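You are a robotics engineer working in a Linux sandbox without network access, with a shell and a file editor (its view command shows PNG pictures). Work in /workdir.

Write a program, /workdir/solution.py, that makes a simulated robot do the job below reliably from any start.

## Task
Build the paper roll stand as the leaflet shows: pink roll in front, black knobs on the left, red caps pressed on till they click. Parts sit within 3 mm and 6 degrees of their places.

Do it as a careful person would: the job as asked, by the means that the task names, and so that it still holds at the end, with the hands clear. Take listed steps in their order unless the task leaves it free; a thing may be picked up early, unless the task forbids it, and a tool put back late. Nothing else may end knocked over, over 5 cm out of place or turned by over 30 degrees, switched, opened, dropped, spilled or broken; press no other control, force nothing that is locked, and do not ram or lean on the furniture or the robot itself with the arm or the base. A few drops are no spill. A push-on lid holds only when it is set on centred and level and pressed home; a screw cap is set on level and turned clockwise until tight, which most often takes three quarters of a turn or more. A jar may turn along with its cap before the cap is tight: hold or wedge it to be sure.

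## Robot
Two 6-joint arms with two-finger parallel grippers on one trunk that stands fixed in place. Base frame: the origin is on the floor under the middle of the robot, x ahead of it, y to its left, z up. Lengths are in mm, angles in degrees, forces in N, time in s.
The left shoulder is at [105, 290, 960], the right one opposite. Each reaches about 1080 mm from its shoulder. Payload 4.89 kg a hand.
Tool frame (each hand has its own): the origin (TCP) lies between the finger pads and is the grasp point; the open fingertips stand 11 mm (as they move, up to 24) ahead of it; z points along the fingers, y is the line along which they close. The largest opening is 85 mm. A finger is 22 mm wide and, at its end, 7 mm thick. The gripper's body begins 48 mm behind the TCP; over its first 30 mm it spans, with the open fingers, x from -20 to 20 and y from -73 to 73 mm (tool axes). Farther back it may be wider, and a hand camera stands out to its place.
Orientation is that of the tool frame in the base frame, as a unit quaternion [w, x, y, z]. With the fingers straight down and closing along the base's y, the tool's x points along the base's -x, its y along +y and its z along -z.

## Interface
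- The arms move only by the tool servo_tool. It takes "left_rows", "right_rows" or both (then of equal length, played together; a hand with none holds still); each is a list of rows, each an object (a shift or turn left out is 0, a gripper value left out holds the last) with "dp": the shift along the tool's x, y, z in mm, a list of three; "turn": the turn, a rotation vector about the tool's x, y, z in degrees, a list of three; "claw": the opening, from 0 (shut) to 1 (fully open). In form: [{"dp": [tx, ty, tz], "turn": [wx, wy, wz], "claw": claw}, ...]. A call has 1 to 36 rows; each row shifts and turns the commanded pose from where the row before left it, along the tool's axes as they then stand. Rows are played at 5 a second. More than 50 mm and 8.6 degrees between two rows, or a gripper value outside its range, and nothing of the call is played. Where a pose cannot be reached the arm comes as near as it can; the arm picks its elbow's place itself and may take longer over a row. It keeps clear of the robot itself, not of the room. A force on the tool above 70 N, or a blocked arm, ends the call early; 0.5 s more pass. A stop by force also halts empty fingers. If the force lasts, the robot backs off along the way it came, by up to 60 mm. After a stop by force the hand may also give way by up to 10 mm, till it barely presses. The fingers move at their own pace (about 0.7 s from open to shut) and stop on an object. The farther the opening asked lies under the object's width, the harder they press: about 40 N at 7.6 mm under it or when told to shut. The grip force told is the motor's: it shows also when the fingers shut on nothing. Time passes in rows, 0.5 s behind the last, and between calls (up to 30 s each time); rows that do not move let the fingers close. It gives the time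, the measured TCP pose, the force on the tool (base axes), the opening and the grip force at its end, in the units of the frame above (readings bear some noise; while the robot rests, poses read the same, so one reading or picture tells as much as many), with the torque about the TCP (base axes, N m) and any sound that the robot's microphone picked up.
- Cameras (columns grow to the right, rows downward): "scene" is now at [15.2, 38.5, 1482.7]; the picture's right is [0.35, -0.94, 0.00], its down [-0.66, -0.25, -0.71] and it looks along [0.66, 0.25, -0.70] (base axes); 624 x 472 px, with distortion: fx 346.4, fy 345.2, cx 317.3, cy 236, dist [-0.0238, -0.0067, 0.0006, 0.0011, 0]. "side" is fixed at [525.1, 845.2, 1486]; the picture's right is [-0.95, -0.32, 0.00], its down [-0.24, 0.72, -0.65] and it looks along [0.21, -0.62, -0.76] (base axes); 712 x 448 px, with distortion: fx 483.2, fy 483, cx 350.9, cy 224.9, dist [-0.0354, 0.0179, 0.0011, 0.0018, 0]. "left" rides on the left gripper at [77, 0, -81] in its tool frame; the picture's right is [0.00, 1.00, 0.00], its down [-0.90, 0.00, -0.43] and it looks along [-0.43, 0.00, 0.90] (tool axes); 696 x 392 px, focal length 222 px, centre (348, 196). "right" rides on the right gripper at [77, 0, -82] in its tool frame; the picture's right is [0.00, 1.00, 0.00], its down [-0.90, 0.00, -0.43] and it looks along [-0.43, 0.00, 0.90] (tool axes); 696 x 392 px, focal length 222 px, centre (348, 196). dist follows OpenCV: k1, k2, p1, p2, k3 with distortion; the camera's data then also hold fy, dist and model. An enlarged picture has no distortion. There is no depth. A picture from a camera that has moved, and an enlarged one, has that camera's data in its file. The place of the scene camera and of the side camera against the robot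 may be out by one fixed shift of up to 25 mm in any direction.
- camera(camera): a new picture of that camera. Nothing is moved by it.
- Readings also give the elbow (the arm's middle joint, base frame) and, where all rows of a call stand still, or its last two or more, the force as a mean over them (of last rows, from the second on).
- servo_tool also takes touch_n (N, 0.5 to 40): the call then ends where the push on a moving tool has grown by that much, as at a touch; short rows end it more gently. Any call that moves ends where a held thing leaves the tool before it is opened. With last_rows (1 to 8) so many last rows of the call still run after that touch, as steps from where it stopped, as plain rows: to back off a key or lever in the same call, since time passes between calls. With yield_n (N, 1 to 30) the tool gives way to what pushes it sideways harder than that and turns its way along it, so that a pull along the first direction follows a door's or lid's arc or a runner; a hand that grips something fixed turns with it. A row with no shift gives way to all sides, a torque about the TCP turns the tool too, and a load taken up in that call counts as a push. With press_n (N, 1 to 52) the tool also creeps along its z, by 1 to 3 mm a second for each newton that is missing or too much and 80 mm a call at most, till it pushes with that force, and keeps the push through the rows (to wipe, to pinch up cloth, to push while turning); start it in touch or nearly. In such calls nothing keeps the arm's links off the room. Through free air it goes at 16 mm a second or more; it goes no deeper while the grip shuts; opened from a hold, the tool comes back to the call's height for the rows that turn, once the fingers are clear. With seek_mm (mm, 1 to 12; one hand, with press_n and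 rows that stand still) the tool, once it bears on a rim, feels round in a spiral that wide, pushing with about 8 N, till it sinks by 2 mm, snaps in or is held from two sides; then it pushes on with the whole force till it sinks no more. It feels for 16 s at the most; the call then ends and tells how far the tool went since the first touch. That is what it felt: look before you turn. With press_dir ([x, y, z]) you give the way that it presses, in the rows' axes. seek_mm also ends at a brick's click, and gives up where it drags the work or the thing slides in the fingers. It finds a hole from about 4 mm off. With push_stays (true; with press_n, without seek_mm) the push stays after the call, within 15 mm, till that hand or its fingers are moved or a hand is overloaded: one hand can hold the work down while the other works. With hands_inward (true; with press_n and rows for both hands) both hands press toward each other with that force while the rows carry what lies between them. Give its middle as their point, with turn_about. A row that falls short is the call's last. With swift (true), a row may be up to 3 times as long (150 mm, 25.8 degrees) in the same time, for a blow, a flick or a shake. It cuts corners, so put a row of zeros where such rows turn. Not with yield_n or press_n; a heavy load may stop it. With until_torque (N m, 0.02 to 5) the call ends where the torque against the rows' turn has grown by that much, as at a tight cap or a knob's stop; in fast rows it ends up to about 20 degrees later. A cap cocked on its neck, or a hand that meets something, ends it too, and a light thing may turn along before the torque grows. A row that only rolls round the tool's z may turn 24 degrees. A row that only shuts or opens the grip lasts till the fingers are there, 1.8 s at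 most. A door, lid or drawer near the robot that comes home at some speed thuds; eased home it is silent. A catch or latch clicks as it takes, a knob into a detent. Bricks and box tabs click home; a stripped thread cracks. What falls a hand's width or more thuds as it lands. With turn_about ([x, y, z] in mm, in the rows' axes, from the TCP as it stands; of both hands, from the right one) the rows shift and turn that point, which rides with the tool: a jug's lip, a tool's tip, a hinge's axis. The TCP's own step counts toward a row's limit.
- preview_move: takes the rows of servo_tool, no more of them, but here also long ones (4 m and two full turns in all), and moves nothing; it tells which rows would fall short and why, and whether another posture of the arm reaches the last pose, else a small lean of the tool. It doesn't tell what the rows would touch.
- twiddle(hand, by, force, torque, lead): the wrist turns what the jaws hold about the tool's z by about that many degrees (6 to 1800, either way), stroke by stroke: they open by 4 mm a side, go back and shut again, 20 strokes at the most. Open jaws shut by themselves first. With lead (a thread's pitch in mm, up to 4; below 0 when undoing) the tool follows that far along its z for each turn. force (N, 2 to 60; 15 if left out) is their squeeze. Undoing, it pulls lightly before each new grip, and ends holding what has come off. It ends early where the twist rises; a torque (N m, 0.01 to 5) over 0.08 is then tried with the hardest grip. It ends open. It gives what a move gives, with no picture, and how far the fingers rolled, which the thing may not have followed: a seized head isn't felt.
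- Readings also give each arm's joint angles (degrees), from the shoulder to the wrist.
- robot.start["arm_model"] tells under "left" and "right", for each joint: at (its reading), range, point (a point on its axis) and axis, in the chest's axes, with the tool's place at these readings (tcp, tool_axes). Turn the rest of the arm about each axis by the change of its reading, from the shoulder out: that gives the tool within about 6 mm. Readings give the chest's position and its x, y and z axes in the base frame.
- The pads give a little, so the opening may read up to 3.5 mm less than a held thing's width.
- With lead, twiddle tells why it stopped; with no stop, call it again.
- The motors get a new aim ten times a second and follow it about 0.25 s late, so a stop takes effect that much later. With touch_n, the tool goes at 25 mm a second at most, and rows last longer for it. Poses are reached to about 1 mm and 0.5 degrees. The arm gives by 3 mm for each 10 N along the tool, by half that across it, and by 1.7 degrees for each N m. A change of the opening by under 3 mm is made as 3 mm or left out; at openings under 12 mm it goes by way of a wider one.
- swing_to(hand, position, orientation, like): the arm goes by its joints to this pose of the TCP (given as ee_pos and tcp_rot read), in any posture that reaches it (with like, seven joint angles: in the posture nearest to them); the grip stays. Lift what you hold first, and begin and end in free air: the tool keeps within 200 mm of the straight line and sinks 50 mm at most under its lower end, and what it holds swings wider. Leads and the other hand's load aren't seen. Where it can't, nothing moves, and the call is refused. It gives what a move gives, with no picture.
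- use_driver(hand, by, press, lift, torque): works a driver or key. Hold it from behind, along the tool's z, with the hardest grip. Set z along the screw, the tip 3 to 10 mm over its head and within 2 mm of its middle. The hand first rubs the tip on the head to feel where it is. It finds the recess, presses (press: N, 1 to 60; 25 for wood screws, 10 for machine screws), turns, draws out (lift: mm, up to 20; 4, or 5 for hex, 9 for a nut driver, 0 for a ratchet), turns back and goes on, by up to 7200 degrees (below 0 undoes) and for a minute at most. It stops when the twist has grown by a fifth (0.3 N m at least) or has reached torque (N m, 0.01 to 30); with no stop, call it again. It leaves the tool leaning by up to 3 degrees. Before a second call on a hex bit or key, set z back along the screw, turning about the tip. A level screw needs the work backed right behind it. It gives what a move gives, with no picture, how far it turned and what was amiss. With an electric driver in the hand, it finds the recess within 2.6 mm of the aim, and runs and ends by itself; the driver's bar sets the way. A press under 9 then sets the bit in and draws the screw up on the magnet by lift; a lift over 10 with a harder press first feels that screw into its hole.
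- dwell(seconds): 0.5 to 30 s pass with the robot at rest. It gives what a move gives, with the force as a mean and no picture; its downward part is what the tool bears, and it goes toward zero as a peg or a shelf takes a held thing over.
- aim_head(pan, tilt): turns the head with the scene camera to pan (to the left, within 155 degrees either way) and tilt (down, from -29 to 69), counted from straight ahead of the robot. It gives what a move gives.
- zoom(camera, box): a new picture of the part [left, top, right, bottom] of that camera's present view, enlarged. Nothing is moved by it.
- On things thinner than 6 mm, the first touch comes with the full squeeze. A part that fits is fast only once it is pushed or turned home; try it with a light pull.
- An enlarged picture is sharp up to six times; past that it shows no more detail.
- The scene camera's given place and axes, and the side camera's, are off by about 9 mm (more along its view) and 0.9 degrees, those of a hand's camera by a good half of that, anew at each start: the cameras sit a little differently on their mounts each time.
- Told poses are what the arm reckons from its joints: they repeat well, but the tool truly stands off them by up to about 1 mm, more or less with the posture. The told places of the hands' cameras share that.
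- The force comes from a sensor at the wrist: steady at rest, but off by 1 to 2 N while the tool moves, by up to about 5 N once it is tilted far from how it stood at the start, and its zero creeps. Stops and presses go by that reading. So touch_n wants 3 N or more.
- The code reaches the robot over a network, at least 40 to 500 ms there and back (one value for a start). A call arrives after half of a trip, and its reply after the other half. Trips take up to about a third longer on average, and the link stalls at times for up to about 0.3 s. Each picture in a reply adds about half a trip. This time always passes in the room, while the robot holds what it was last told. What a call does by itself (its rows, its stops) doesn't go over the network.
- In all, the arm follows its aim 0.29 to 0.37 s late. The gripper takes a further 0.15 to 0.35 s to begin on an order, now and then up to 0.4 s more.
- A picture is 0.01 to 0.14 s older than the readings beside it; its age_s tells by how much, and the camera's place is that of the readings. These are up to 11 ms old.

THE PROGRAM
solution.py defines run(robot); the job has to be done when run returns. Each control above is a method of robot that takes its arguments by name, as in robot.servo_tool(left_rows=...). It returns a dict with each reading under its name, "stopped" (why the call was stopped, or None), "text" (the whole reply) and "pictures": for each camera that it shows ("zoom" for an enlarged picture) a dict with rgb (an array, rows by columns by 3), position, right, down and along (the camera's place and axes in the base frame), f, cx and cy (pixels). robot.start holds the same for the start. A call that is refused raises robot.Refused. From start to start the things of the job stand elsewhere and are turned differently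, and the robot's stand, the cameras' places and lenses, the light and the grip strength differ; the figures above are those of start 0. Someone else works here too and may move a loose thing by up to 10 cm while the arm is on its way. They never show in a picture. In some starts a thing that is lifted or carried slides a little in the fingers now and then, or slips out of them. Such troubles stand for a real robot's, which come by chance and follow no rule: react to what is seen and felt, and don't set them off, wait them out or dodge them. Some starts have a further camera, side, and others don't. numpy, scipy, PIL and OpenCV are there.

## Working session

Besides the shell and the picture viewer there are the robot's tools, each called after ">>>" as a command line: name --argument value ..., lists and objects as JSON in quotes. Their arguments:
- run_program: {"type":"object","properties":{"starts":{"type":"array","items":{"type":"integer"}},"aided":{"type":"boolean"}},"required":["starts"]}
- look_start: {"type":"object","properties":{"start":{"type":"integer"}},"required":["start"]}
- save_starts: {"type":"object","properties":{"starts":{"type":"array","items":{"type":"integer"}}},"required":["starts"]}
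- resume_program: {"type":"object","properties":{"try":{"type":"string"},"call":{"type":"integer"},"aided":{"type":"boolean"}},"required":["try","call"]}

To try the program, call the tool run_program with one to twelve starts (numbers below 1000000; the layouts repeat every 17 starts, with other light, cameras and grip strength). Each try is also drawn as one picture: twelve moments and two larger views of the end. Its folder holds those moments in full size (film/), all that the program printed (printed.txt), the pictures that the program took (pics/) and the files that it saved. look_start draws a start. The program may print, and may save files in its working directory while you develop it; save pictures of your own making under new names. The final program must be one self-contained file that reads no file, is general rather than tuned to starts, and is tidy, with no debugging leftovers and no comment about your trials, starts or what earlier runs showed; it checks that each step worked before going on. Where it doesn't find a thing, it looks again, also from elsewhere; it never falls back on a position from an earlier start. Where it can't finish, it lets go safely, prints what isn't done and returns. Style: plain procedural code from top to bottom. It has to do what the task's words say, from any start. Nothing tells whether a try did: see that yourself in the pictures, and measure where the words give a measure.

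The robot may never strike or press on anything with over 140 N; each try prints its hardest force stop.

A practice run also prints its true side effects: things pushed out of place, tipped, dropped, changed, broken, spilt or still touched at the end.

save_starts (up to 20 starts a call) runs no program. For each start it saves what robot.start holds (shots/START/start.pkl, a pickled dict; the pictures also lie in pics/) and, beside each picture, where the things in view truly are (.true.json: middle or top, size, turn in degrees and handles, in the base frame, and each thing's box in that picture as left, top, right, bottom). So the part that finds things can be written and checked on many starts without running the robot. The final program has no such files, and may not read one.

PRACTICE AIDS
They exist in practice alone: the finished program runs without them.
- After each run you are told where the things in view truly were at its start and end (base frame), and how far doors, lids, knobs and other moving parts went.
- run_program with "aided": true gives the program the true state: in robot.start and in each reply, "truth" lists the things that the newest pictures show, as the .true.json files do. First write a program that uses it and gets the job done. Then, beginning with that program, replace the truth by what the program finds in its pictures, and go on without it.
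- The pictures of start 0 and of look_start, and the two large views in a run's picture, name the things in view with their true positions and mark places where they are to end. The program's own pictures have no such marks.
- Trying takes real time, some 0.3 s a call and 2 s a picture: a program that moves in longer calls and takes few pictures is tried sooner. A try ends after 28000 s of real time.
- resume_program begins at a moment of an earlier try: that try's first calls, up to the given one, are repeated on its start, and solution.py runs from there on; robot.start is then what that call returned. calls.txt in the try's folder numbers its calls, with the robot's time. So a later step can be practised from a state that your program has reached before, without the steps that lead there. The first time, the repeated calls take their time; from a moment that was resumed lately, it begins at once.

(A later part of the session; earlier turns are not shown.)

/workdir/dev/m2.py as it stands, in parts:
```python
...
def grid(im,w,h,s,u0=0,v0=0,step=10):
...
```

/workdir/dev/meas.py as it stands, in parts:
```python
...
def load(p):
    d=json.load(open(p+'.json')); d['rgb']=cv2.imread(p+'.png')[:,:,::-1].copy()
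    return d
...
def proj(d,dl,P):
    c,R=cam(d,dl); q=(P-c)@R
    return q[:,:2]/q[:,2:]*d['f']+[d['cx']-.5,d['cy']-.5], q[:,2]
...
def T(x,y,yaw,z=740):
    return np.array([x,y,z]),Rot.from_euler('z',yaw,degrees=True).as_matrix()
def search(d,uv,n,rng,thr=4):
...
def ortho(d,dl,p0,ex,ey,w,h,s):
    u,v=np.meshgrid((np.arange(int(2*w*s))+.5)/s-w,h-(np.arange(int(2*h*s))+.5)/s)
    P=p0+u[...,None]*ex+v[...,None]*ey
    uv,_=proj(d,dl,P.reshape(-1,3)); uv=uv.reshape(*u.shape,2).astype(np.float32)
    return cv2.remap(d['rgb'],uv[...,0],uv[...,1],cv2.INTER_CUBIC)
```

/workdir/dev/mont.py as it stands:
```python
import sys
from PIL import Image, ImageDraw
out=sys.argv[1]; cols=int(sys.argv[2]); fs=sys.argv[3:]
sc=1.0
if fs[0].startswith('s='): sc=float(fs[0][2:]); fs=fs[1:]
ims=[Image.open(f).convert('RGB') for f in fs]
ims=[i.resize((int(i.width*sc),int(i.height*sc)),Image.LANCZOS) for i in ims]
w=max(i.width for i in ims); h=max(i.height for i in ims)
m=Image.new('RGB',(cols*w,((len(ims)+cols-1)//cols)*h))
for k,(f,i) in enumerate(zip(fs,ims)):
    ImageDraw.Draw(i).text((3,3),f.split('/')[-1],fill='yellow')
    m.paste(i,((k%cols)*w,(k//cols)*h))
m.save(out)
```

>>> run_program --starts '[0,1,5,8]' --aided true

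```text
start 0: the program ran to its end; ended at 77 s after 65 calls; force stops 0; side effects: none; picture: runs/005_start0/film.png
truly, at the start (base frame, mm): roll stand base middle [820.0, 215.0, 752.0], turned -91.0 degrees; slotted side middle [798.0, 38.0, 787.0], turned -98.0 degrees; notched bar middle [661.0, 184.0, 751.0], turned -91.0 degrees; slotted side middle [732.0, -10.0, 787.0], turned -90.0 degrees; notched bar middle [692.0, 220.0, 751.0], turned -90.0 degrees; pink bag paper roll middle [880.0, 499.0, 775.0], turned -114.0 degrees; spindle middle [652.0, 503.0, 762.0], turned 9.0 degrees; brown bag paper roll middle [849.0, 431.0, 775.0], turned -114.0 degrees; spindle middle [699.0, 511.0, 762.0], turned -170.0 degrees; spindle cap middle [680.0, -65.0, 751.0], turned -75.0 degrees; spindle cap middle [860.0, -48.0, 751.0], turned 64.0 degrees; blue sleeve middle [667.0, -245.0, 774.0], turned -90.0 degrees; spindle rest middle [675.0, 507.0, 751.0], turned 10.0 degrees; pink sleeve middle [755.0, -245.0, 774.0], turned -90.0 degrees; plain tube middle [667.0, -330.0, 787.0], turned -90.0 degrees; plain tube middle [755.0, -330.0, 787.0], turned -90.0 degrees
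truly, at the end (base frame, mm): roll stand base middle [820.0, 215.0, 752.0], turned -91.0 degrees; slotted side middle [798.0, 38.0, 787.0], turned -98.0 degrees; notched bar middle [661.0, 184.0, 751.0], turned -91.0 degrees; slotted side middle [732.0, -10.0, 787.0], turned -90.0 degrees; notched bar middle [692.0, 220.0, 751.0], turned -90.0 degrees; pink bag paper roll middle [880.0, 499.0, 775.0], turned -114.0 degrees; spindle middle [652.0, 503.0, 762.0], turned 9.0 degrees; brown bag paper roll middle [849.0, 431.0, 775.0], turned -114.0 degrees; spindle middle [699.0, 511.0, 762.0], turned -170.0 degrees; spindle cap middle [680.0, -65.0, 751.0], turned -75.0 degrees; spindle cap middle [860.0, -48.0, 751.0], turned 64.0 degrees; blue sleeve middle [667.0, -245.0, 774.0], turned -90.0 degrees; pink sleeve middle [755.0, -245.0, 774.0], turned -90.0 degrees; plain tube middle [667.0, -330.0, 787.0], turned -90.0 degrees; spindle rest middle [675.0, 507.0, 751.0], turned 10.0 degrees; plain tube middle [755.0, -330.0, 787.0], turned -90.0 degrees
 t 8.9
move left [790. 155. 922.] -> [790.  154.4 921.5] ang 0.51 F [0.4, -0.2, -0.3] w 85.2 None t 13.8
move left [790. 155. 922.] -> [790.4 154.7 922. ] ang 0.47 F [0.9, 0.3, -0.4] w 85.2 None t 14.7
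move left [670. 215. 882.] -> [669.  214.8 882.1] ang 0.11 F [1.2, 0.2, 0.9] w 85.2 None t 17.9
move left [670. 215. 882.] -> [670.3 214.8 882.1] ang 0.01 F [1.2, 0.1, 0.3] w 85.2 None t 18.7
move left [ 800.  215. 1052.] -> [ 800.3  215.6 1052. ] ang 0.16 F [0.0, -0.1, -0.2] w 85.2 None t 20.7
move left [ 800.  215. 1052.] -> [ 799.3  215.8 1051.7] ang 0.11 F [0.5, -0.2, -0.3] w 85.2 None t 21.6
move left [780. 215. 922.] -> [780.3 214.4 922.9] ang 0.26 F [0.2, -0.5, -0.3] w 85.2 None t 26.3
move left [780. 215. 922.] -> [779.9 215.6 921.7] ang 0.16 F [0.4, -0.2, 0.4] w 85.2 None t 27.2
move left [ 620  100 1000] -> [620.8  99.5 999.5] ang 0.53 F [0.3, 0.0, -0.7] w 85.2 None t 31.9
move left [ 450  520 1100] -> [ 449.7  519.5 1101.8] ang 0.26 F [0.1, -0.1, 0.3] w 85.2 None t 35.1
move right [650.  65. 922.] -> [650.5  65.2 922.5] ang 0.35 F [1.8, 0.3, 0.9] w 85.2 None t 37.2
move right [650.  65. 922.] -> [649.2  65.1 921.3] ang 0.52 F [1.8, 0.6, 1.7] w 85.2 None t 38.1
move right [620. 115. 922.] -> [620.4 114.6 922.7] ang 0.29 F [2.3, 0.1, 1.5] w 85.2 None t 41.0
move right [620. 115. 922.] -> [620.3 114.8 921.8] ang 0.29 F [1.6, -0.3, 1.0] w 85.2 None t 41.9
move right [700.  45. 922.] -> [701.  45. 922.] ang 0.31 F [1.8, 0.5, 1.5] w 85.2 None t 46.8
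move right [700.  45. 922.] -> [699.1  46.  922. ] ang 0.32 F [2.6, 0.1, 1.1] w 85.2 None t 47.7
move right [ 650.   65. 1032.] -> [ 650.7   64.1 1031.4] ang 0.57 F [2.1, 0.4, 0.9] w 85.2 None t 50.6
move right [ 650.   65. 1032.] -> [ 650.4   65.  1031.7] ang 0.36 F [2.0, 0.2, 1.4] w 85.2 None t 51.5
move right [690.  95. 882.] -> [688.4  95.  882.2] ang 0.3 F [2.3, 0.0, 1.6] w 85.2 None t 56.3
move right [690.  95. 882.] -> [690.5  95.3 881.9] ang 0.25 F [1.9, 0.1, 1.6] w 85.2 None t 57.1
move right [ 620 -100 1000] -> [ 619.7 -100.2 1000.1] ang 0.23 F [0.1, 0.1, 0.2] w 85.2 None t 61.0
move right [479.3 -33.7 956.4] -> [478.6 -33.6 956.9] ang 0.4 F [-3.1, 0.1, -1.9] w 85.2 None t 63.1
85.2
move right [479.3 -33.7 956.4] -> [478.9 -33.8 956.6] ang 0.22 F [-3.0, 0.5, -1.9] w 53.2 None t 66.4
53.2
move right [479.3 -33.7 956.4] -> [479.3 -33.7 956.5] ang 0.39 F [-3.0, 0.4, -2.0] w 21.1 None t 69.7
21.1
move right [479.3 -33.7 956.4] -> [479.5 -33.6 955.6] ang 0.18 F [-2.9, 0.3, -2.1] w 21.1 None t 74.7
21.1

start 1: the program ran to its end; ended at 96 s after 65 calls; force stops 0; side effects: none; picture: runs/005_start1/film.png
truly, at the start (base frame, mm): roll stand base middle [821.0, 225.0, 752.0], turned -91.0 degrees; slotted side middle [716.0, 40.0, 787.0], turned -98.0 degrees; notched bar middle [650.0, 198.0, 751.0], turned -87.0 degrees; slotted side middle [732.0, -10.0, 787.0], turned -90.0 degrees; notched bar middle [692.0, 220.0, 751.0], turned -90.0 degrees; pink bag paper roll middle [859.0, 483.0, 775.0], turned -105.0 degrees; spindle middle [660.0, 500.0, 762.0], turned 4.0 degrees; brown bag paper roll middle [839.0, 410.0, 775.0], turned -105.0 degrees; spindle middle [708.0, 504.0, 762.0], turned -175.0 degrees; spindle cap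 middle [734.0, -107.0, 751.0], turned 2.0 degrees; spindle cap middle [857.0, 55.0, 751.0], turned 162.0 degrees; spindle rest middle [684.0, 502.0, 751.0], turned 4.0 degrees; roll cradle middle [849.0, 447.0, 750.0], turned -105.0 degrees
truly, at the end (base frame, mm): roll stand base middle [821.0, 225.0, 752.0], turned -91.0 degrees; slotted side middle [716.0, 40.0, 787.0], turned -98.0 degrees; notched bar middle [650.0, 198.0, 751.0], turned -87.0 degrees; slotted side middle [732.0, -10.0, 787.0], turned -90.0 degrees; notched bar middle [692.0, 220.0, 751.0], turned -90.0 degrees; pink bag paper roll middle [859.0, 483.0, 775.0], turned -105.0 degrees; spindle middle [660.0, 500.0, 762.0], turned 4.0 degrees; brown bag paper roll middle [839.0, 410.0, 775.0], turned -105.0 degrees; spindle middle [708.0, 504.0, 762.0], turned -175.0 degrees; spindle cap middle [734.0, -107.0, 751.0], turned 2.0 degrees; spindle cap middle [857.0, 55.0, 751.0], turned 162.0 degrees; blue sleeve middle [667.0, -245.0, 774.0], turned -90.0 degrees; pink sleeve middle [755.0, -245.0, 774.0], turned -90.0 degrees; plain tube middle [667.0, -330.0, 787.0], turned -90.0 degrees; spindle rest middle [684.0, 502.0, 751.0], turned 4.0 degrees; plain tube middle [755.0, -330.0, 787.0], turned -90.0 degrees
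e left [791. 165. 922.] -> [790.  164.7 921.9] ang 0.34 F [-0.8, 1.5, 0.4] w 85.1 None t 16.5
move left [791. 165. 922.] -> [791.2 165.5 922. ] ang 0.4 F [-1.1, 1.0, -0.1] w 85.1 None t 17.6
move left [671. 225. 882.] -> [670.5 224.4 881.9] ang 0.28 F [1.0, 1.8, 0.3] w 85.1 None t 21.7
move left [671. 225. 882.] -> [671.2 224.9 881.4] ang 0.35 F [1.7, 1.9, 0.3] w 85.1 None t 22.8
move left [ 801.  225. 1052.] -> [ 800.6  225.  1052.3] ang 0.28 F [-0.6, 0.3, 0.1] w 85.1 None t 25.8
move left [ 801.  225. 1052.] -> [ 800.5  225.2 1052.6] ang 0.38 F [-1.1, 0.2, 0.3] w 85.1 None t 26.9
move left [781. 225. 922.] -> [780.8 224.5 921.2] ang 0.72 F [-0.8, 0.8, 0.4] w 85.1 None t 32.6
move left [781. 225. 922.] -> [780.7 224.5 922.7] ang 0.37 F [-0.8, 1.0, 0.5] w 85.1 None t 33.8
move left [ 620  100 1000] -> [620.6 100.1 999.6] ang 0.34 F [-0.4, 1.2, 0.1] w 85.1 None t 39.5
move left [ 450  520 1100] -> [ 450.   520.2 1100.1] ang 0.34 F [-1.1, 0.6, -0.5] w 85.1 None t 43.0
move right [651.  75. 922.] -> [651.2  75.4 922.4] ang 0.13 F [1.2, -0.6, 0.7] w 85.1 None t 45.4
move right [651.  75. 922.] -> [651.   74.1 921.1] ang 0.21 F [0.8, -0.5, 0.5] w 85.1 None t 46.6
move right [621. 125. 922.] -> [620.7 125.2 922.8] ang 0.23 F [1.3, -0.4, 0.4] w 85.1 None t 50.5
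move right [621. 125. 922.] -> [620.9 124.7 921.6] ang 0.23 F [1.5, -0.2, 0.4] w 85.1 None t 51.6
move right [701.  55. 922.] -> [701.4  55.5 922.2] ang 0.5 F [0.5, 0.4, 0.0] w 85.1 None t 57.5
move right [701.  55. 922.] -> [701.5  55.7 922.2] ang 0.26 F [0.8, 0.3, 0.2] w 85.1 None t 58.6
move right [ 651.   75. 1032.] -> [ 650.9   74.2 1032.1] ang 0.27 F [1.2, -0.2, 0.0] w 85.1 None t 62.6
move right [ 651.   75. 1032.] -> [ 650.6   75.2 1032. ] ang 0.21 F [1.0, -0.2, 0.6] w 85.1 None t 63.8
move right [691. 105. 882.] -> [691.2 105.3 881.9] ang 0.27 F [1.1, -0.1, 0.9] w 85.1 None t 69.5
move right [691. 105. 882.] -> [691.3 105.  881.6] ang 0.67 F [1.5, -0.2, 0.9] w 85.1 None t 70.6
move right [ 620 -100 1000] -> [ 618.1  -99.8 1000.5] ang 0.36 F [0.5, -0.1, -0.1] w 85.1 None t 75.3
move right [479.3 -33.7 956.4] -> [480.  -33.4 957. ] ang 0.37 F [-1.6, -1.6, 0.3] w 85.1 None t 77.9
85.1
move right [479.3 -33.7 956.4] -> [478.9 -33.7 955.9] ang 0.4 F [-1.8, -1.4, 0.1] w 53.1 None t 82.4
53.1
move right [479.3 -33.7 956.4] -> [479.9 -33.5 957. ] ang 0.35 F [-2.1, -1.6, 0.0] w 21.1 None t 87.0
21.1
move right [479.3 -33.7 956.4] -> [478.7 -32.8 955.5] ang 0.41 F [-2.3, -1.4, -0.5] w 21.1 None t 93.0
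21.1

start 5: the program ran to its end; ended at 78 s after 65 calls; force stops 0; side effects: none; picture: runs/005_start5/film.png
truly, at the start (base frame, mm): roll stand base middle [843.0, 213.0, 752.0], turned -83.0 degrees; slotted side middle [709.0, 38.0, 787.0], turned -91.0 degrees; notched bar middle [625.0, 230.0, 751.0], turned -88.0 degrees; slotted side middle [749.0, -24.0, 787.0], turned -89.0 degrees; notched bar middle [692.0, 248.0, 751.0], turned -91.0 degrees; pink bag paper roll middle [851.0, 496.0, 775.0], turned -101.0 degrees; spindle middle [662.0, 492.0, 762.0], turned 7.0 degrees; brown bag paper roll middle [837.0, 423.0, 775.0], turned -101.0 degrees; spindle middle [710.0, 499.0, 762.0], turned -172.0 degrees; spindle cap middle [690.0, -74.0, 751.0], turned 104.0 degrees; spindle cap middle [874.0, -49.0, 751.0], turned 24.0 degrees; spindle rest middle [686.0, 496.0, 751.0], turned 8.0 degrees; blue sleeve middle [667.0, -245.0, 774.0], turned -90.0 degrees; pink sleeve middle [755.0, -245.0, 774.0], turned -90.0 degrees; plain tube middle [667.0, -330.0, 787.0], turned -90.0 degrees; roll cradle middle [844.0, 460.0, 750.0], turned -101.0 degrees
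truly, at the end (base frame, mm): roll stand base middle [843.0, 213.0, 752.0], turned -83.0 degrees; slotted side middle [709.0, 38.0, 787.0], turned -91.0 degrees; notched bar middle [625.0, 230.0, 751.0], turned -88.0 degrees; slotted side middle [749.0, -24.0, 787.0], turned -89.0 degrees; notched bar middle [692.0, 248.0, 751.0], turned -91.0 degrees; pink bag paper roll middle [851.0, 496.0, 775.0], turned -101.0 degrees; spindle middle [662.0, 492.0, 762.0], turned 7.0 degrees; brown bag paper roll middle [837.0, 423.0, 775.0], turned -101.0 degrees; spindle middle [710.0, 499.0, 762.0], turned -172.0 degrees; spindle cap middle [690.0, -74.0, 751.0], turned 104.0 degrees; spindle cap middle [874.0, -49.0, 751.0], turned 24.0 degrees; blue sleeve middle [667.0, -245.0, 774.0], turned -90.0 degrees; pink sleeve middle [755.0, -245.0, 774.0], turned -90.0 degrees; plain tube middle [667.0, -330.0, 787.0], turned -90.0 degrees; spindle rest middle [686.0, 496.0, 751.0], turned 8.0 degrees; plain tube middle [755.0, -330.0, 787.0], turned -90.0 degrees
3. 153. 922.] -> [812.3 152.3 921.6] ang 0.26 F [-0.6, -0.1, 0.7] w 85.2 None t 14.3
move left [813. 153. 922.] -> [813.2 153.7 922.7] ang 0.26 F [-0.3, 0.2, 0.6] w 85.2 None t 15.2
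move left [693. 213. 882.] -> [692.7 213.  882.4] ang 0.53 F [0.2, 0.0, -0.6] w 85.2 None t 18.5
move left [693. 213. 882.] -> [692.8 213.1 881.4] ang 0.33 F [0.3, -0.7, -0.1] w 85.2 None t 19.4
move left [ 823.  213. 1052.] -> [ 822.8  212.2 1052.8] ang 0.32 F [-0.4, -0.7, 0.6] w 85.2 None t 21.4
move left [ 823.  213. 1052.] -> [ 823.7  213.7 1051.5] ang 0.47 F [-0.7, 0.2, 0.2] w 85.2 None t 22.4
move left [803. 213. 922.] -> [803.  212.9 922. ] ang 0.4 F [-0.2, 0.3, 0.3] w 85.2 None t 27.2
move left [803. 213. 922.] -> [803.2 212.9 922.1] ang 0.54 F [-0.5, 0.0, 0.2] w 85.2 None t 28.1
move left [ 620  100 1000] -> [618.5 100.7 999.3] ang 0.41 F [-0.2, -0.5, -0.4] w 85.2 None t 32.9
move left [ 450  520 1100] -> [ 451.5  520.2 1100.4] ang 0.53 F [-0.5, -0.2, -0.1] w 85.2 None t 35.9
move right [673.  63. 922.] -> [672.4  63.4 922. ] ang 0.26 F [-0.2, -0.6, 1.1] w 85.2 None t 38.0
move right [673.  63. 922.] -> [673.6  63.3 921.8] ang 0.29 F [-0.4, -0.2, 0.2] w 85.2 None t 38.9
move right [643. 113. 922.] -> [642.8 112.8 922.5] ang 0.18 F [0.4, -1.1, 0.7] w 85.2 None t 41.9
move right [643. 113. 922.] -> [642.7 112.7 922.6] ang 0.22 F [0.1, -1.0, 0.5] w 85.2 None t 42.8
move right [723.  43. 922.] -> [723.   42.8 921.1] ang 0.51 F [0.5, 0.3, 1.3] w 85.2 None t 47.8
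move right [723.  43. 922.] -> [723.1  42.9 922.6] ang 0.42 F [0.2, 0.1, 0.6] w 85.2 None t 48.8
move right [ 673.   63. 1032.] -> [ 673.1   63.8 1031.5] ang 0.11 F [-0.1, -0.9, -0.5] w 85.2 None t 51.8
move right [ 673.   63. 1032.] -> [ 672.6   62.5 1032.5] ang 0.05 F [0.2, -0.6, 0.2] w 85.2 None t 52.7
move right [713.  93. 882.] -> [713.7  92.9 881.1] ang 0.29 F [0.0, -0.9, 0.1] w 85.2 None t 57.4
move right [713.  93. 882.] -> [712.5  93.2 882.7] ang 0.46 F [1.0, -0.6, 0.0] w 85.2 None t 58.3
move right [ 620 -100 1000] -> [ 619.4  -99.5 1000.5] ang 0.43 F [0.2, -0.3, 0.2] w 85.2 None t 62.1
move right [479.3 -33.7 956.4] -> [478.8 -33.  957.1] ang 0.35 F [-0.8, -0.6, 0.8] w 85.2 None t 64.2
85.2
move right [479.3 -33.7 956.4] -> [479.6 -34.4 955.9] ang 0.29 F [-0.6, -1.0, 1.4] w 53.2 None t 67.6
53.2
move right [479.3 -33.7 956.4] -> [479.2 -33.3 957.1] ang 0.22 F [-1.1, -0.5, 1.0] w 21.1 None t 71.0
21.1
move right [479.3 -33.7 956.4] -> [479.4 -34.  956.2] ang 0.46 F [-0.6, 0.0, 0.1] w 21.1 None t 76.0
21.1

start 8: the program ran to its end; ended at 84 s after 65 calls; force stops 0; side effects: none; picture: runs/005_start8/film.png
truly, at the start (base frame, mm): roll stand base middle [824.0, 207.0, 752.0], turned -85.0 degrees; slotted side middle [744.0, 38.0, 787.0], turned -96.0 degrees; notched bar middle [636.0, 196.0, 751.0], turned -92.0 degrees; slotted side middle [722.0, -12.0, 787.0], turned -89.0 degrees; notched bar middle [679.0, 231.0, 751.0], turned -87.0 degrees; pink bag paper roll middle [866.0, 483.0, 775.0], turned -120.0 degrees; spindle middle [644.0, 473.0, 762.0], turned -5.0 degrees; brown bag paper roll middle [828.0, 418.0, 775.0], turned -120.0 degrees; spindle middle [692.0, 469.0, 762.0], turned 176.0 degrees; spindle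 cap middle [677.0, -106.0, 751.0], turned 84.0 degrees; spindle cap middle [885.0, -19.0, 751.0], turned -10.0 degrees; spindle rest middle [668.0, 471.0, 751.0], turned -4.0 degrees; blue sleeve middle [667.0, -245.0, 774.0], turned -90.0 degrees; pink sleeve middle [755.0, -245.0, 774.0], turned -90.0 degrees; plain tube middle [667.0, -330.0, 787.0], turned -90.0 degrees; plain tube middle [755.0, -330.0, 787.0], turned -90.0 degrees
truly, at the end (base frame, mm): roll stand base middle [824.0, 207.0, 752.0], turned -85.0 degrees; slotted side middle [744.0, 38.0, 787.0], turned -96.0 degrees; notched bar middle [636.0, 196.0, 751.0], turned -92.0 degrees; slotted side middle [722.0, -12.0, 787.0], turned -89.0 degrees; notched bar middle [679.0, 231.0, 751.0], turned -87.0 degrees; pink bag paper roll middle [866.0, 483.0, 775.0], turned -120.0 degrees; spindle middle [644.0, 473.0, 762.0], turned -5.0 degrees; brown bag paper roll middle [828.0, 418.0, 775.0], turned -120.0 degrees; spindle middle [692.0, 469.0, 762.0], turned 176.0 degrees; spindle cap middle [677.0, -106.0, 751.0], turned 84.0 degrees; spindle cap middle [885.0, -19.0, 751.0], turned -10.0 degrees; blue sleeve middle [667.0, -245.0, 774.0], turned -90.0 degrees; pink sleeve middle [755.0, -245.0, 774.0], turned -90.0 degrees; plain tube middle [667.0, -330.0, 787.0], turned -90.0 degrees; spindle rest middle [668.0, 471.0, 751.0], turned -4.0 degrees; plain tube middle [755.0, -330.0, 787.0], turned -90.0 degrees
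94. 147. 922.] -> [795.  147.6 921.9] ang 0.52 F [-0.4, 0.2, -0.4] w 85.3 None t 15.2
move left [794. 147. 922.] -> [794.4 146.4 921.9] ang 0.29 F [-0.2, 0.1, -0.5] w 85.3 None t 16.2
move left [674. 207. 882.] -> [673.4 207.2 882.1] ang 0.34 F [-0.3, -1.2, -0.2] w 85.3 None t 19.7
move left [674. 207. 882.] -> [673.4 207.1 882.3] ang 0.23 F [-0.4, -0.7, 0.2] w 85.3 None t 20.6
move left [ 804.  207. 1052.] -> [ 804.6  207.  1052.2] ang 0.16 F [0.1, -0.4, -0.3] w 85.3 None t 22.9
move left [ 804.  207. 1052.] -> [ 804.   207.1 1051.5] ang 0.0 F [1.2, -0.7, -0.7] w 85.3 None t 23.9
move left [784. 207. 922.] -> [783.9 207.  922.2] ang 0.69 F [0.2, -0.3, 0.6] w 85.3 None t 29.0
move left [784. 207. 922.] -> [783.7 207.  922.6] ang 0.26 F [0.2, -0.1, 0.4] w 85.3 None t 30.0
move left [ 620  100 1000] -> [619.9 100.4 999.4] ang 0.38 F [0.5, -0.1, -0.2] w 85.3 None t 35.0
move left [ 450  520 1100] -> [ 449.9  519.5 1100.8] ang 0.38 F [0.1, -0.8, 0.2] w 85.3 None t 38.3
move right [654.  57. 922.] -> [653.7  57.  922.5] ang 0.36 F [-0.6, 1.4, -0.2] w 85.3 None t 40.5
move right [654.  57. 922.] -> [654.3  57.  921.6] ang 0.43 F [-0.3, 0.7, -0.2] w 85.3 None t 41.4
move right [624. 107. 922.] -> [623.8 107.2 922.3] ang 0.19 F [0.1, 0.6, 0.1] w 85.3 None t 44.7
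move right [624. 107. 922.] -> [623.8 106.9 922.1] ang 0.24 F [0.0, 0.8, 0.1] w 85.3 None t 45.6
move right [704.  37. 922.] -> [704.3  37.  922.2] ang 0.47 F [-0.8, 0.9, -0.3] w 85.3 None t 51.0
move right [704.  37. 922.] -> [704.4  36.9 922.2] ang 0.35 F [-0.8, 0.6, -0.4] w 85.3 None t 51.9
move right [ 654.   57. 1032.] -> [ 653.2   57.5 1031.1] ang 0.26 F [-0.6, 0.1, -1.0] w 85.3 None t 55.2
move right [ 654.   57. 1032.] -> [ 654.2   56.3 1032.6] ang 0.26 F [-0.5, 1.2, -0.9] w 85.3 None t 56.1
move right [694.  87. 882.] -> [692.8  87.5 881.7] ang 0.44 F [-1.2, 0.8, -0.3] w 85.3 None t 61.2
move right [694.  87. 882.] -> [694.1  87.2 881.4] ang 0.38 F [-0.9, 1.3, -0.8] w 85.3 None t 62.2
move right [ 620 -100 1000] -> [ 619.   -99.6 1001.1] ang 0.5 F [-0.4, 0.0, 0.3] w 85.3 None t 66.3
move right [479.3 -33.7 956.4] -> [479.5 -33.7 956.2] ang 0.4 F [0.7, -1.8, 0.2] w 85.3 None t 68.5
85.3
move right [479.3 -33.7 956.4] -> [479.4 -33.7 956.3] ang 0.23 F [0.5, -1.9, 0.1] w 53.2 None t 72.3
53.2
move right [479.3 -33.7 956.4] -> [478.6 -34.2 956.3] ang 0.43 F [0.9, -1.2, 0.3] w 21.1 None t 76.1
21.1
move right [479.3 -33.7 956.4] -> [478.9 -33.6 955.7] ang 0.4 F [0.4, -0.9, 0.0] w 21.1 None t 81.5
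21.1
```

```bash
cd /workdir/dev; cat > m4.py <<'E'
import pickle,numpy as np
from scipy.spatial.transform import Rotation as Rot
for s in (0,1):
  L=pickle.load(open(f'../runs/005_start{s}/cal.pkl','rb'))
  for h,S,p in L[:13:2]+L[13:24:2]:
    q=S[h+'_tcp_rot'];R=Rot.from_quat([*q[1:],q[0]]).as_matrix()
    C=R.T@np.array([p['right'],p['down'],p['along']]).T
    print(s,h,np.round(R.T@(p['position']-S[h+'_ee_pos']),1),np.round(Rot.from_matrix(C).as_euler('zyx',degrees=True),2))
E
python m4.py; cd ..; python dev/mont.py pics/a.png 2 $(ls runs/005_start0/pics/*zoom.png | tail -6)
```

```text
0 left [ 78.   -0.6 -80.8] [ 9.008e+01 -2.551e+01  8.000e-02]
0 left [ 77.1  -1.4 -80.9] [ 9.005e+01 -2.553e+01  4.000e-02]
0 left [ 77.    1.5 -81. ] [ 90.06 -25.41   0.1 ]
0 left [ 78.4   0.2 -81.5] [ 90.05 -25.43   0.11]
0 left [ 78.2   0.1 -80.7] [ 90.13 -25.46   0.16]
0 left [ 75.6  -0.5 -80.9] [ 9.015e+01 -2.553e+01  4.000e-02]
0 left [ 78.8   0.1 -81. ] [ 9.016e+01 -2.544e+01  3.000e-02]
0 right [ 77.7  -0.6 -81.8] [ 90.07 -25.4    0.1 ]
0 right [ 76.5  -1.2 -81.5] [ 9.000e+01 -2.555e+01 -2.000e-02]
0 right [ 77.7   0.5 -81.7] [ 9.008e+01 -2.540e+01  1.000e-02]
0 right [ 77.3  -0.6 -81.7] [ 9.007e+01 -2.536e+01  4.000e-02]
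0 right [ 76.5   0.  -81.9] [ 9.012e+01 -2.554e+01  5.000e-02]
0 right [ 77.1  -0.5 -81.5] [ 90.17 -25.38   0.1 ]
1 left [ 78.1   1.8 -80.8] [ 89.86 -25.52  -0.  ]
1 left [ 79.2  -0.8 -80.6] [ 8.999e+01 -2.556e+01  1.000e-02]
1 left [ 75.6   1.5 -80.2] [ 89.87 -25.46  -0.  ]
1 left [ 77.9   1.9 -81. ] [ 8.990e+01 -2.552e+01 -4.000e-02]
1 left [ 77.9   2.1 -80.7] [ 8.991e+01 -2.540e+01  2.000e-02]
1 left [ 76.9  -2.1 -80.3] [ 89.88 -25.54  -0.12]
1 left [ 78.1   2.4 -80.7] [ 90.07 -25.5    0.12]
1 right [ 77.7   0.6 -81.7] [ 8.989e+01 -2.544e+01 -5.000e-02]
1 right [ 77.5  -0.8 -81.6] [ 89.89 -25.43  -0.1 ]
1 right [ 76.6   0.9 -81.5] [ 89.81 -25.48  -0.16]
1 right [ 77.7   0.3 -81.6] [ 8.992e+01 -2.556e+01 -5.000e-02]
1 right [ 76.5  -1.3 -81.6] [ 89.98 -25.56  -0.19]
1 right [ 77.5   0.2 -81.3] [ 90.   -25.36   0.1 ]
```

View /workdir/pics/a.png

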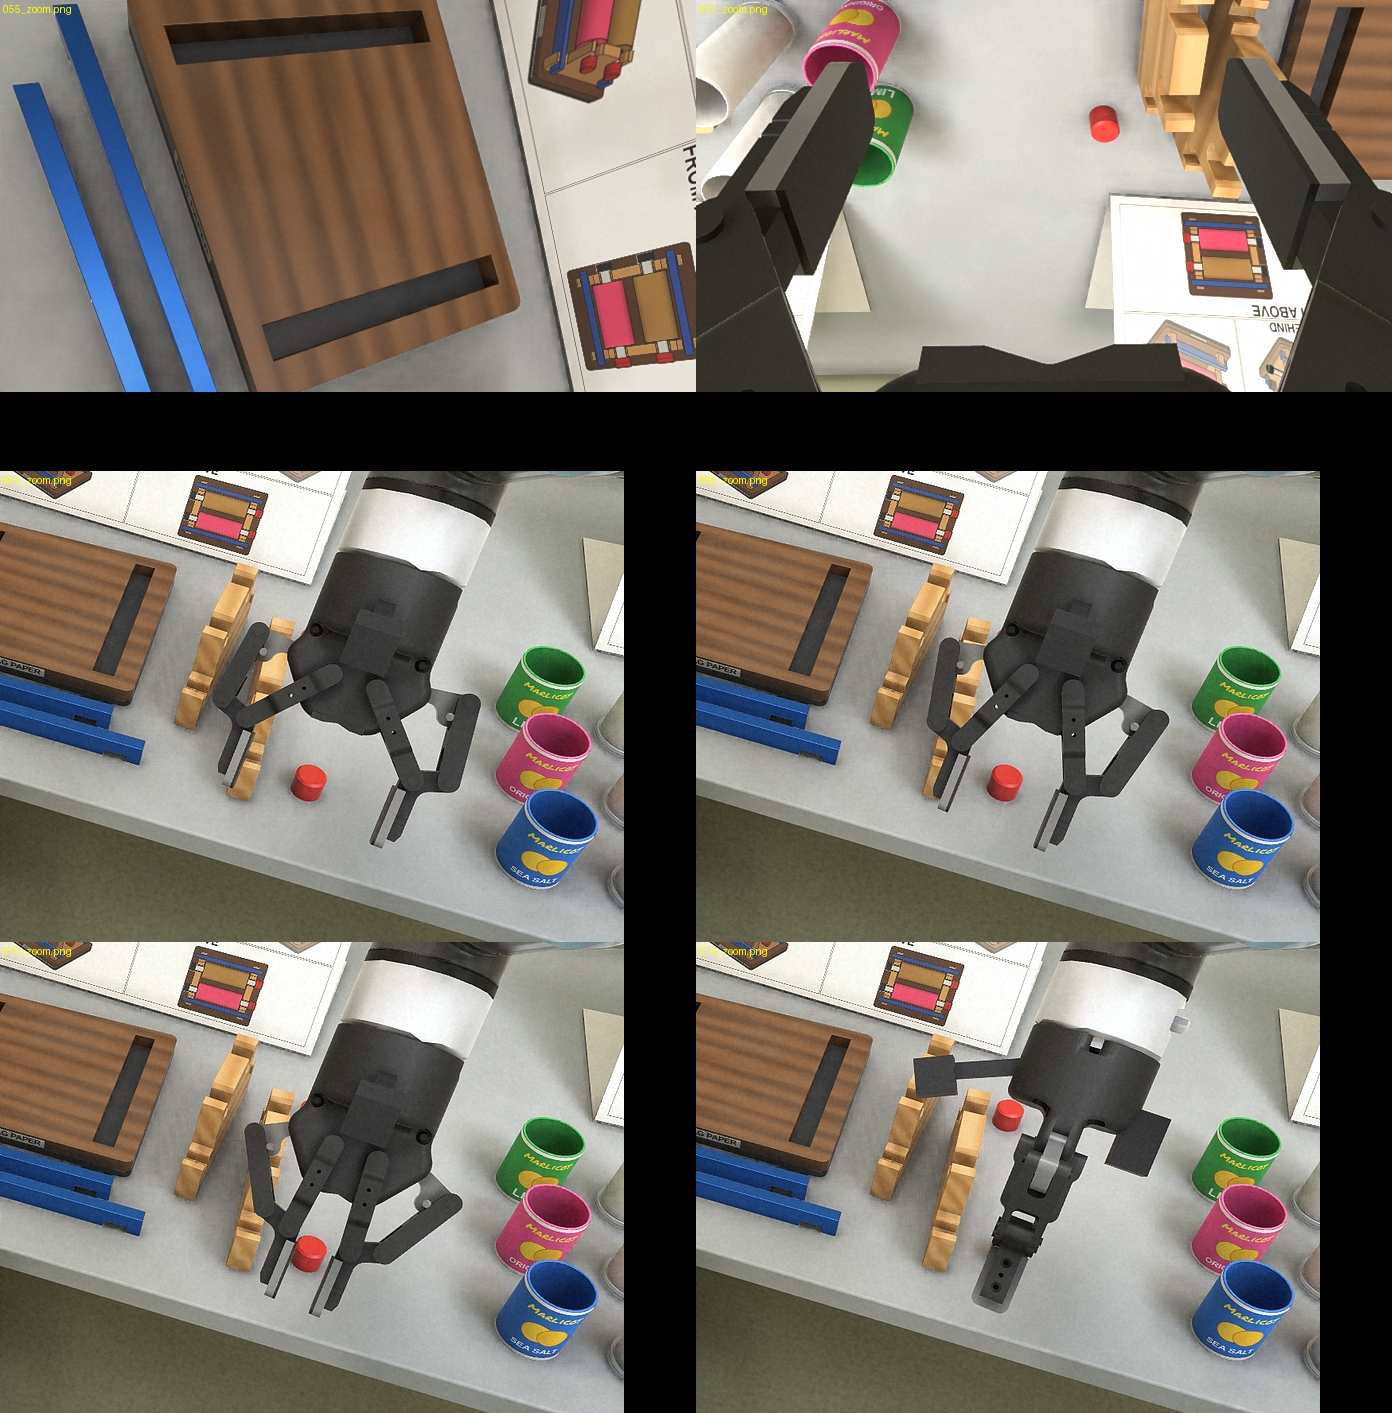

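```bash
cd /workdir/dev; cat > m5.py <<'E'
from meas import *
import pickle,sys
exec(open('m2.py').read().split('# side near')[0].split('dl=x[:6]')[1])
L=pickle.load(open(f'../runs/005_start0/cal.pkl','rb'))
ims=[]
for k,(h,S,p) in enumerate(L[-4:]):
    q=S['right_tcp_rot'];R=Rot.from_quat([*q[1:],q[0]]).as_matrix();t=np.array(S['right_ee_pos'])
    ims.append(grid(ortho(p,np.zeros(6),t-R[:,2]*60,R[:,1] if k<3 else R[:,0],R[:,2],110,100,4),110,100,4,0,-60))
cv2.imwrite('../pics/a.png',np.vstack([np.hstack(ims[:2]),np.hstack(ims[2:])])[:,:,::-1])
truth={0:(820,215,-91),1:(821,225,-91),5:(843,213,-83),8:(824,207,-85)}
def model(x):
    gi,go,gl=72.65,93.45,85.43
    L=[((-105,-100),(105,-100)),((-105,100),(105,100)),((-115,-90),(-115,90)),((115,-90),(115,90))]
    for s in(-1,1): L+=[((s*gi,-gl+2),(s*gi,gl-2)),((s*go,-gl+2),(s*go,gl-2)),((s*(gi+2),gl),(s*(go-2),gl)),((s*(gi+2),-gl),(s*(go-2),-gl))]
    Ps=[];Ds=[]
    for k,(a,b) in enumerate(L):
        a=np.array(a,float);b=np.array(b,float);n=8 if k in(6,7,10,11) else 40
        t=np.linspace(0,1,n)[:,None];Ps.append(np.c_[a+t*(b-a),np.full(n,24)]);Ds.append(np.tile(np.r_[(b-a)/np.linalg.norm(b-a),0],(n,1)))
    p,R=T(*x[6:10]); return np.vstack(Ps)@R.T+p,np.vstack(Ds)@R.T
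out={}
for s in truth:
  L=pickle.load(open(f'../runs/005_start{s}/cal.pkl','rb'))
  for hand in('left','right'):
    V0=[(S,p) for h,S,p in L if h==hand][1:-1:2]
    offs=[]
    for mode in('cam','tcp'):
        V=[]
        for S,p in V0:
            p=dict(p)
            if mode=='tcp':
                Rc=np.array([p['right'],p['down'],p['along']]).T
                R=Rc@np.array([[0,-.9028,-.4301],[1,0,0],[0,-.4301,.9028]]).T
                new=np.array(S[hand+'_ee_pos'])+R@[77,0,-81]; offs.append(p['position']-new); p['position']=new
            V.append(p)
        x=np.r_[np.zeros(6),truth[s],740.]
        for it,rng in enumerate([9,7,5,4,3,2,1.5,1,1]):
            Pw,D=model(x);obs=[]
            for d in V:
                uv,z=proj(d,x[:6],Pw);u2,_=proj(d,x[:6],Pw+D);t=u2-uv;t/=np.linalg.norm(t,axis=1)[:,None];n=np.c_[-t[:,1],t[:,0]]
                off,ok=search(d,uv,n,max(2,rng*d['f']/250))
                obs.append((uv+off[:,None]*n,n,ok&(z>10),z/d['f']))
            def res(x,split=False):
                Pw,_=model(x);r=[(((proj(d,x[:6],Pw)[0]-q)*n).sum(1)*s)[ok] for d,(q,n,ok,s) in zip(V,obs)]
                return r if split else np.concatenate(r+[x[:3]/50,x[3:6]/5,[(x[9]-740)*(10 if it<5 else .01)]])
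            x=least_squares(res,x,loss='cauchy',f_scale=rng/4).x
        np.set_printoptions(suppress=True,linewidth=200)
        print(s,hand,mode,np.round(x[:6],2),np.round(x[6:]-[*truth[s],740],2),[round(float(np.median(abs(r))),2) for r in res(x,True)])
        out[s,hand,mode]=x
    print('   cam-tcp',np.round(np.mean(offs,0),2),np.round(np.std(offs,0),2))
pickle.dump(out,open('cals.pkl','wb'))
E
python m5.py
```

```text
0 left cam [  0.43  -1.1  -11.76   0.05   0.47   0.2 ] [-1.35 -0.47 -0.22 -0.66] [0.15, 0.13, 0.13, 0.11, 0.12, 0.15]
0 left tcp [  0.65  -0.18 -12.66   0.08   0.43   0.22] [ 0.07 -0.32 -0.27  0.59] [0.85, 0.15, 0.14, 0.1, 0.14, 0.14]
   cam-tcp [-1.35 -0.32 -0.13] [0.24 0.37 0.09]
0 right cam [ 0.43  1.89 -4.25  0.18 -0.12  0.83] [-1.76 -2.66 -0.35  2.37] [0.09, 0.12, 0.12, 0.12, 0.19]
0 right tcp [-0.05 -0.41 -0.1   0.14 -0.06  0.81] [ 0.08 -0.08 -0.3  -1.86] [0.1, 0.12, 0.09, 0.1, 0.19]
   cam-tcp [-0.26 -1.05  0.23] [0.2  0.18 0.14]
1 left cam [-1.51  2.82  5.69 -0.06 -0.29  0.41] [-1.39  2.04  0.38 -0.76] [0.18, 0.12, 0.21, 0.12, 0.14, 0.15]
1 left tcp [-1.78  2.04  6.8  -0.1  -0.2   0.42] [-0.28  0.35  0.41 -1.56] [0.21, 0.1, 0.13, 0.14, 0.15, 0.18]
   cam-tcp [-1.07  1.84 -0.38] [0.15 0.19 0.22]
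1 right cam [  3.92 -10.16  -0.2    0.23   0.15   0.13] [-1.07  0.15  0.31 -1.03] [0.09, 0.1, 0.09, 0.09, 0.15]
1 right tcp [ 4.02 -9.54 -1.71  0.18  0.18  0.07] [-0.68 -0.05  0.38  0.56] [0.1, 0.09, 0.1, 0.09, 0.15]
   cam-tcp [-1.15 -0.29  0.12] [0.2  0.17 0.17]
5 left cam [ 7.52  4.26  2.39 -0.42 -0.26 -0.11] [-0.46  0.06  0.38  2.  ] [0.09, 0.14, 0.14, 0.15, 0.09, 0.11]
5 left tcp [ 6.47  3.3   3.79 -0.46 -0.02 -0.34] [1.11 0.59 0.67 0.57] [0.1, 0.18, 0.18, 0.12, 0.15, 0.1]
   cam-tcp [-1.6  -0.31 -0.12] [0.09 0.14 0.25]
5 right cam [ 3.18  1.87 -2.64  0.1  -0.59 -0.38] [ 1.81  1.44  0.62 -3.41] [0.13, 0.11, 0.13, 0.11, 0.14]
5 right tcp [ 3.61  2.   -2.53  0.1  -0.62 -0.33] [ 2.16  2.25  0.55 -3.58] [0.13, 0.11, 0.14, 0.09, 0.14]
   cam-tcp [-0.32 -0.8   0.21] [0.15 0.24 0.11]
8 left cam [-0.43  2.69  5.77 -0.26  0.27  0.28] [ 1.94 -1.95  0.45 -1.42] [0.14, 0.1, 0.12, 0.11, 0.13, 0.1]
8 left tcp [-0.47  3.32  4.96 -0.25  0.31  0.27] [ 0.63 -0.22  0.47 -0.17] [0.17, 0.13, 0.1, 0.15, 0.12, 0.11]
   cam-tcp [ 1.3  -1.63 -0.33] [0.16 0.23 0.17]
8 right cam [ 0.29 -2.29 -0.94  0.45  0.28 -0.24] [ 2.43  1.45  0.49 -1.44] [0.23, 0.1, 0.12, 0.11, 0.12]
8 right tcp [ 0.5  -0.66 -2.84  0.53  0.27 -0.22] [0.69 0.66 0.46 0.08] [0.13, 0.1, 0.16, 0.11, 0.14]
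   cam-tcp [0.97 0.18 0.33] [0.07 0.25 0.17]
```

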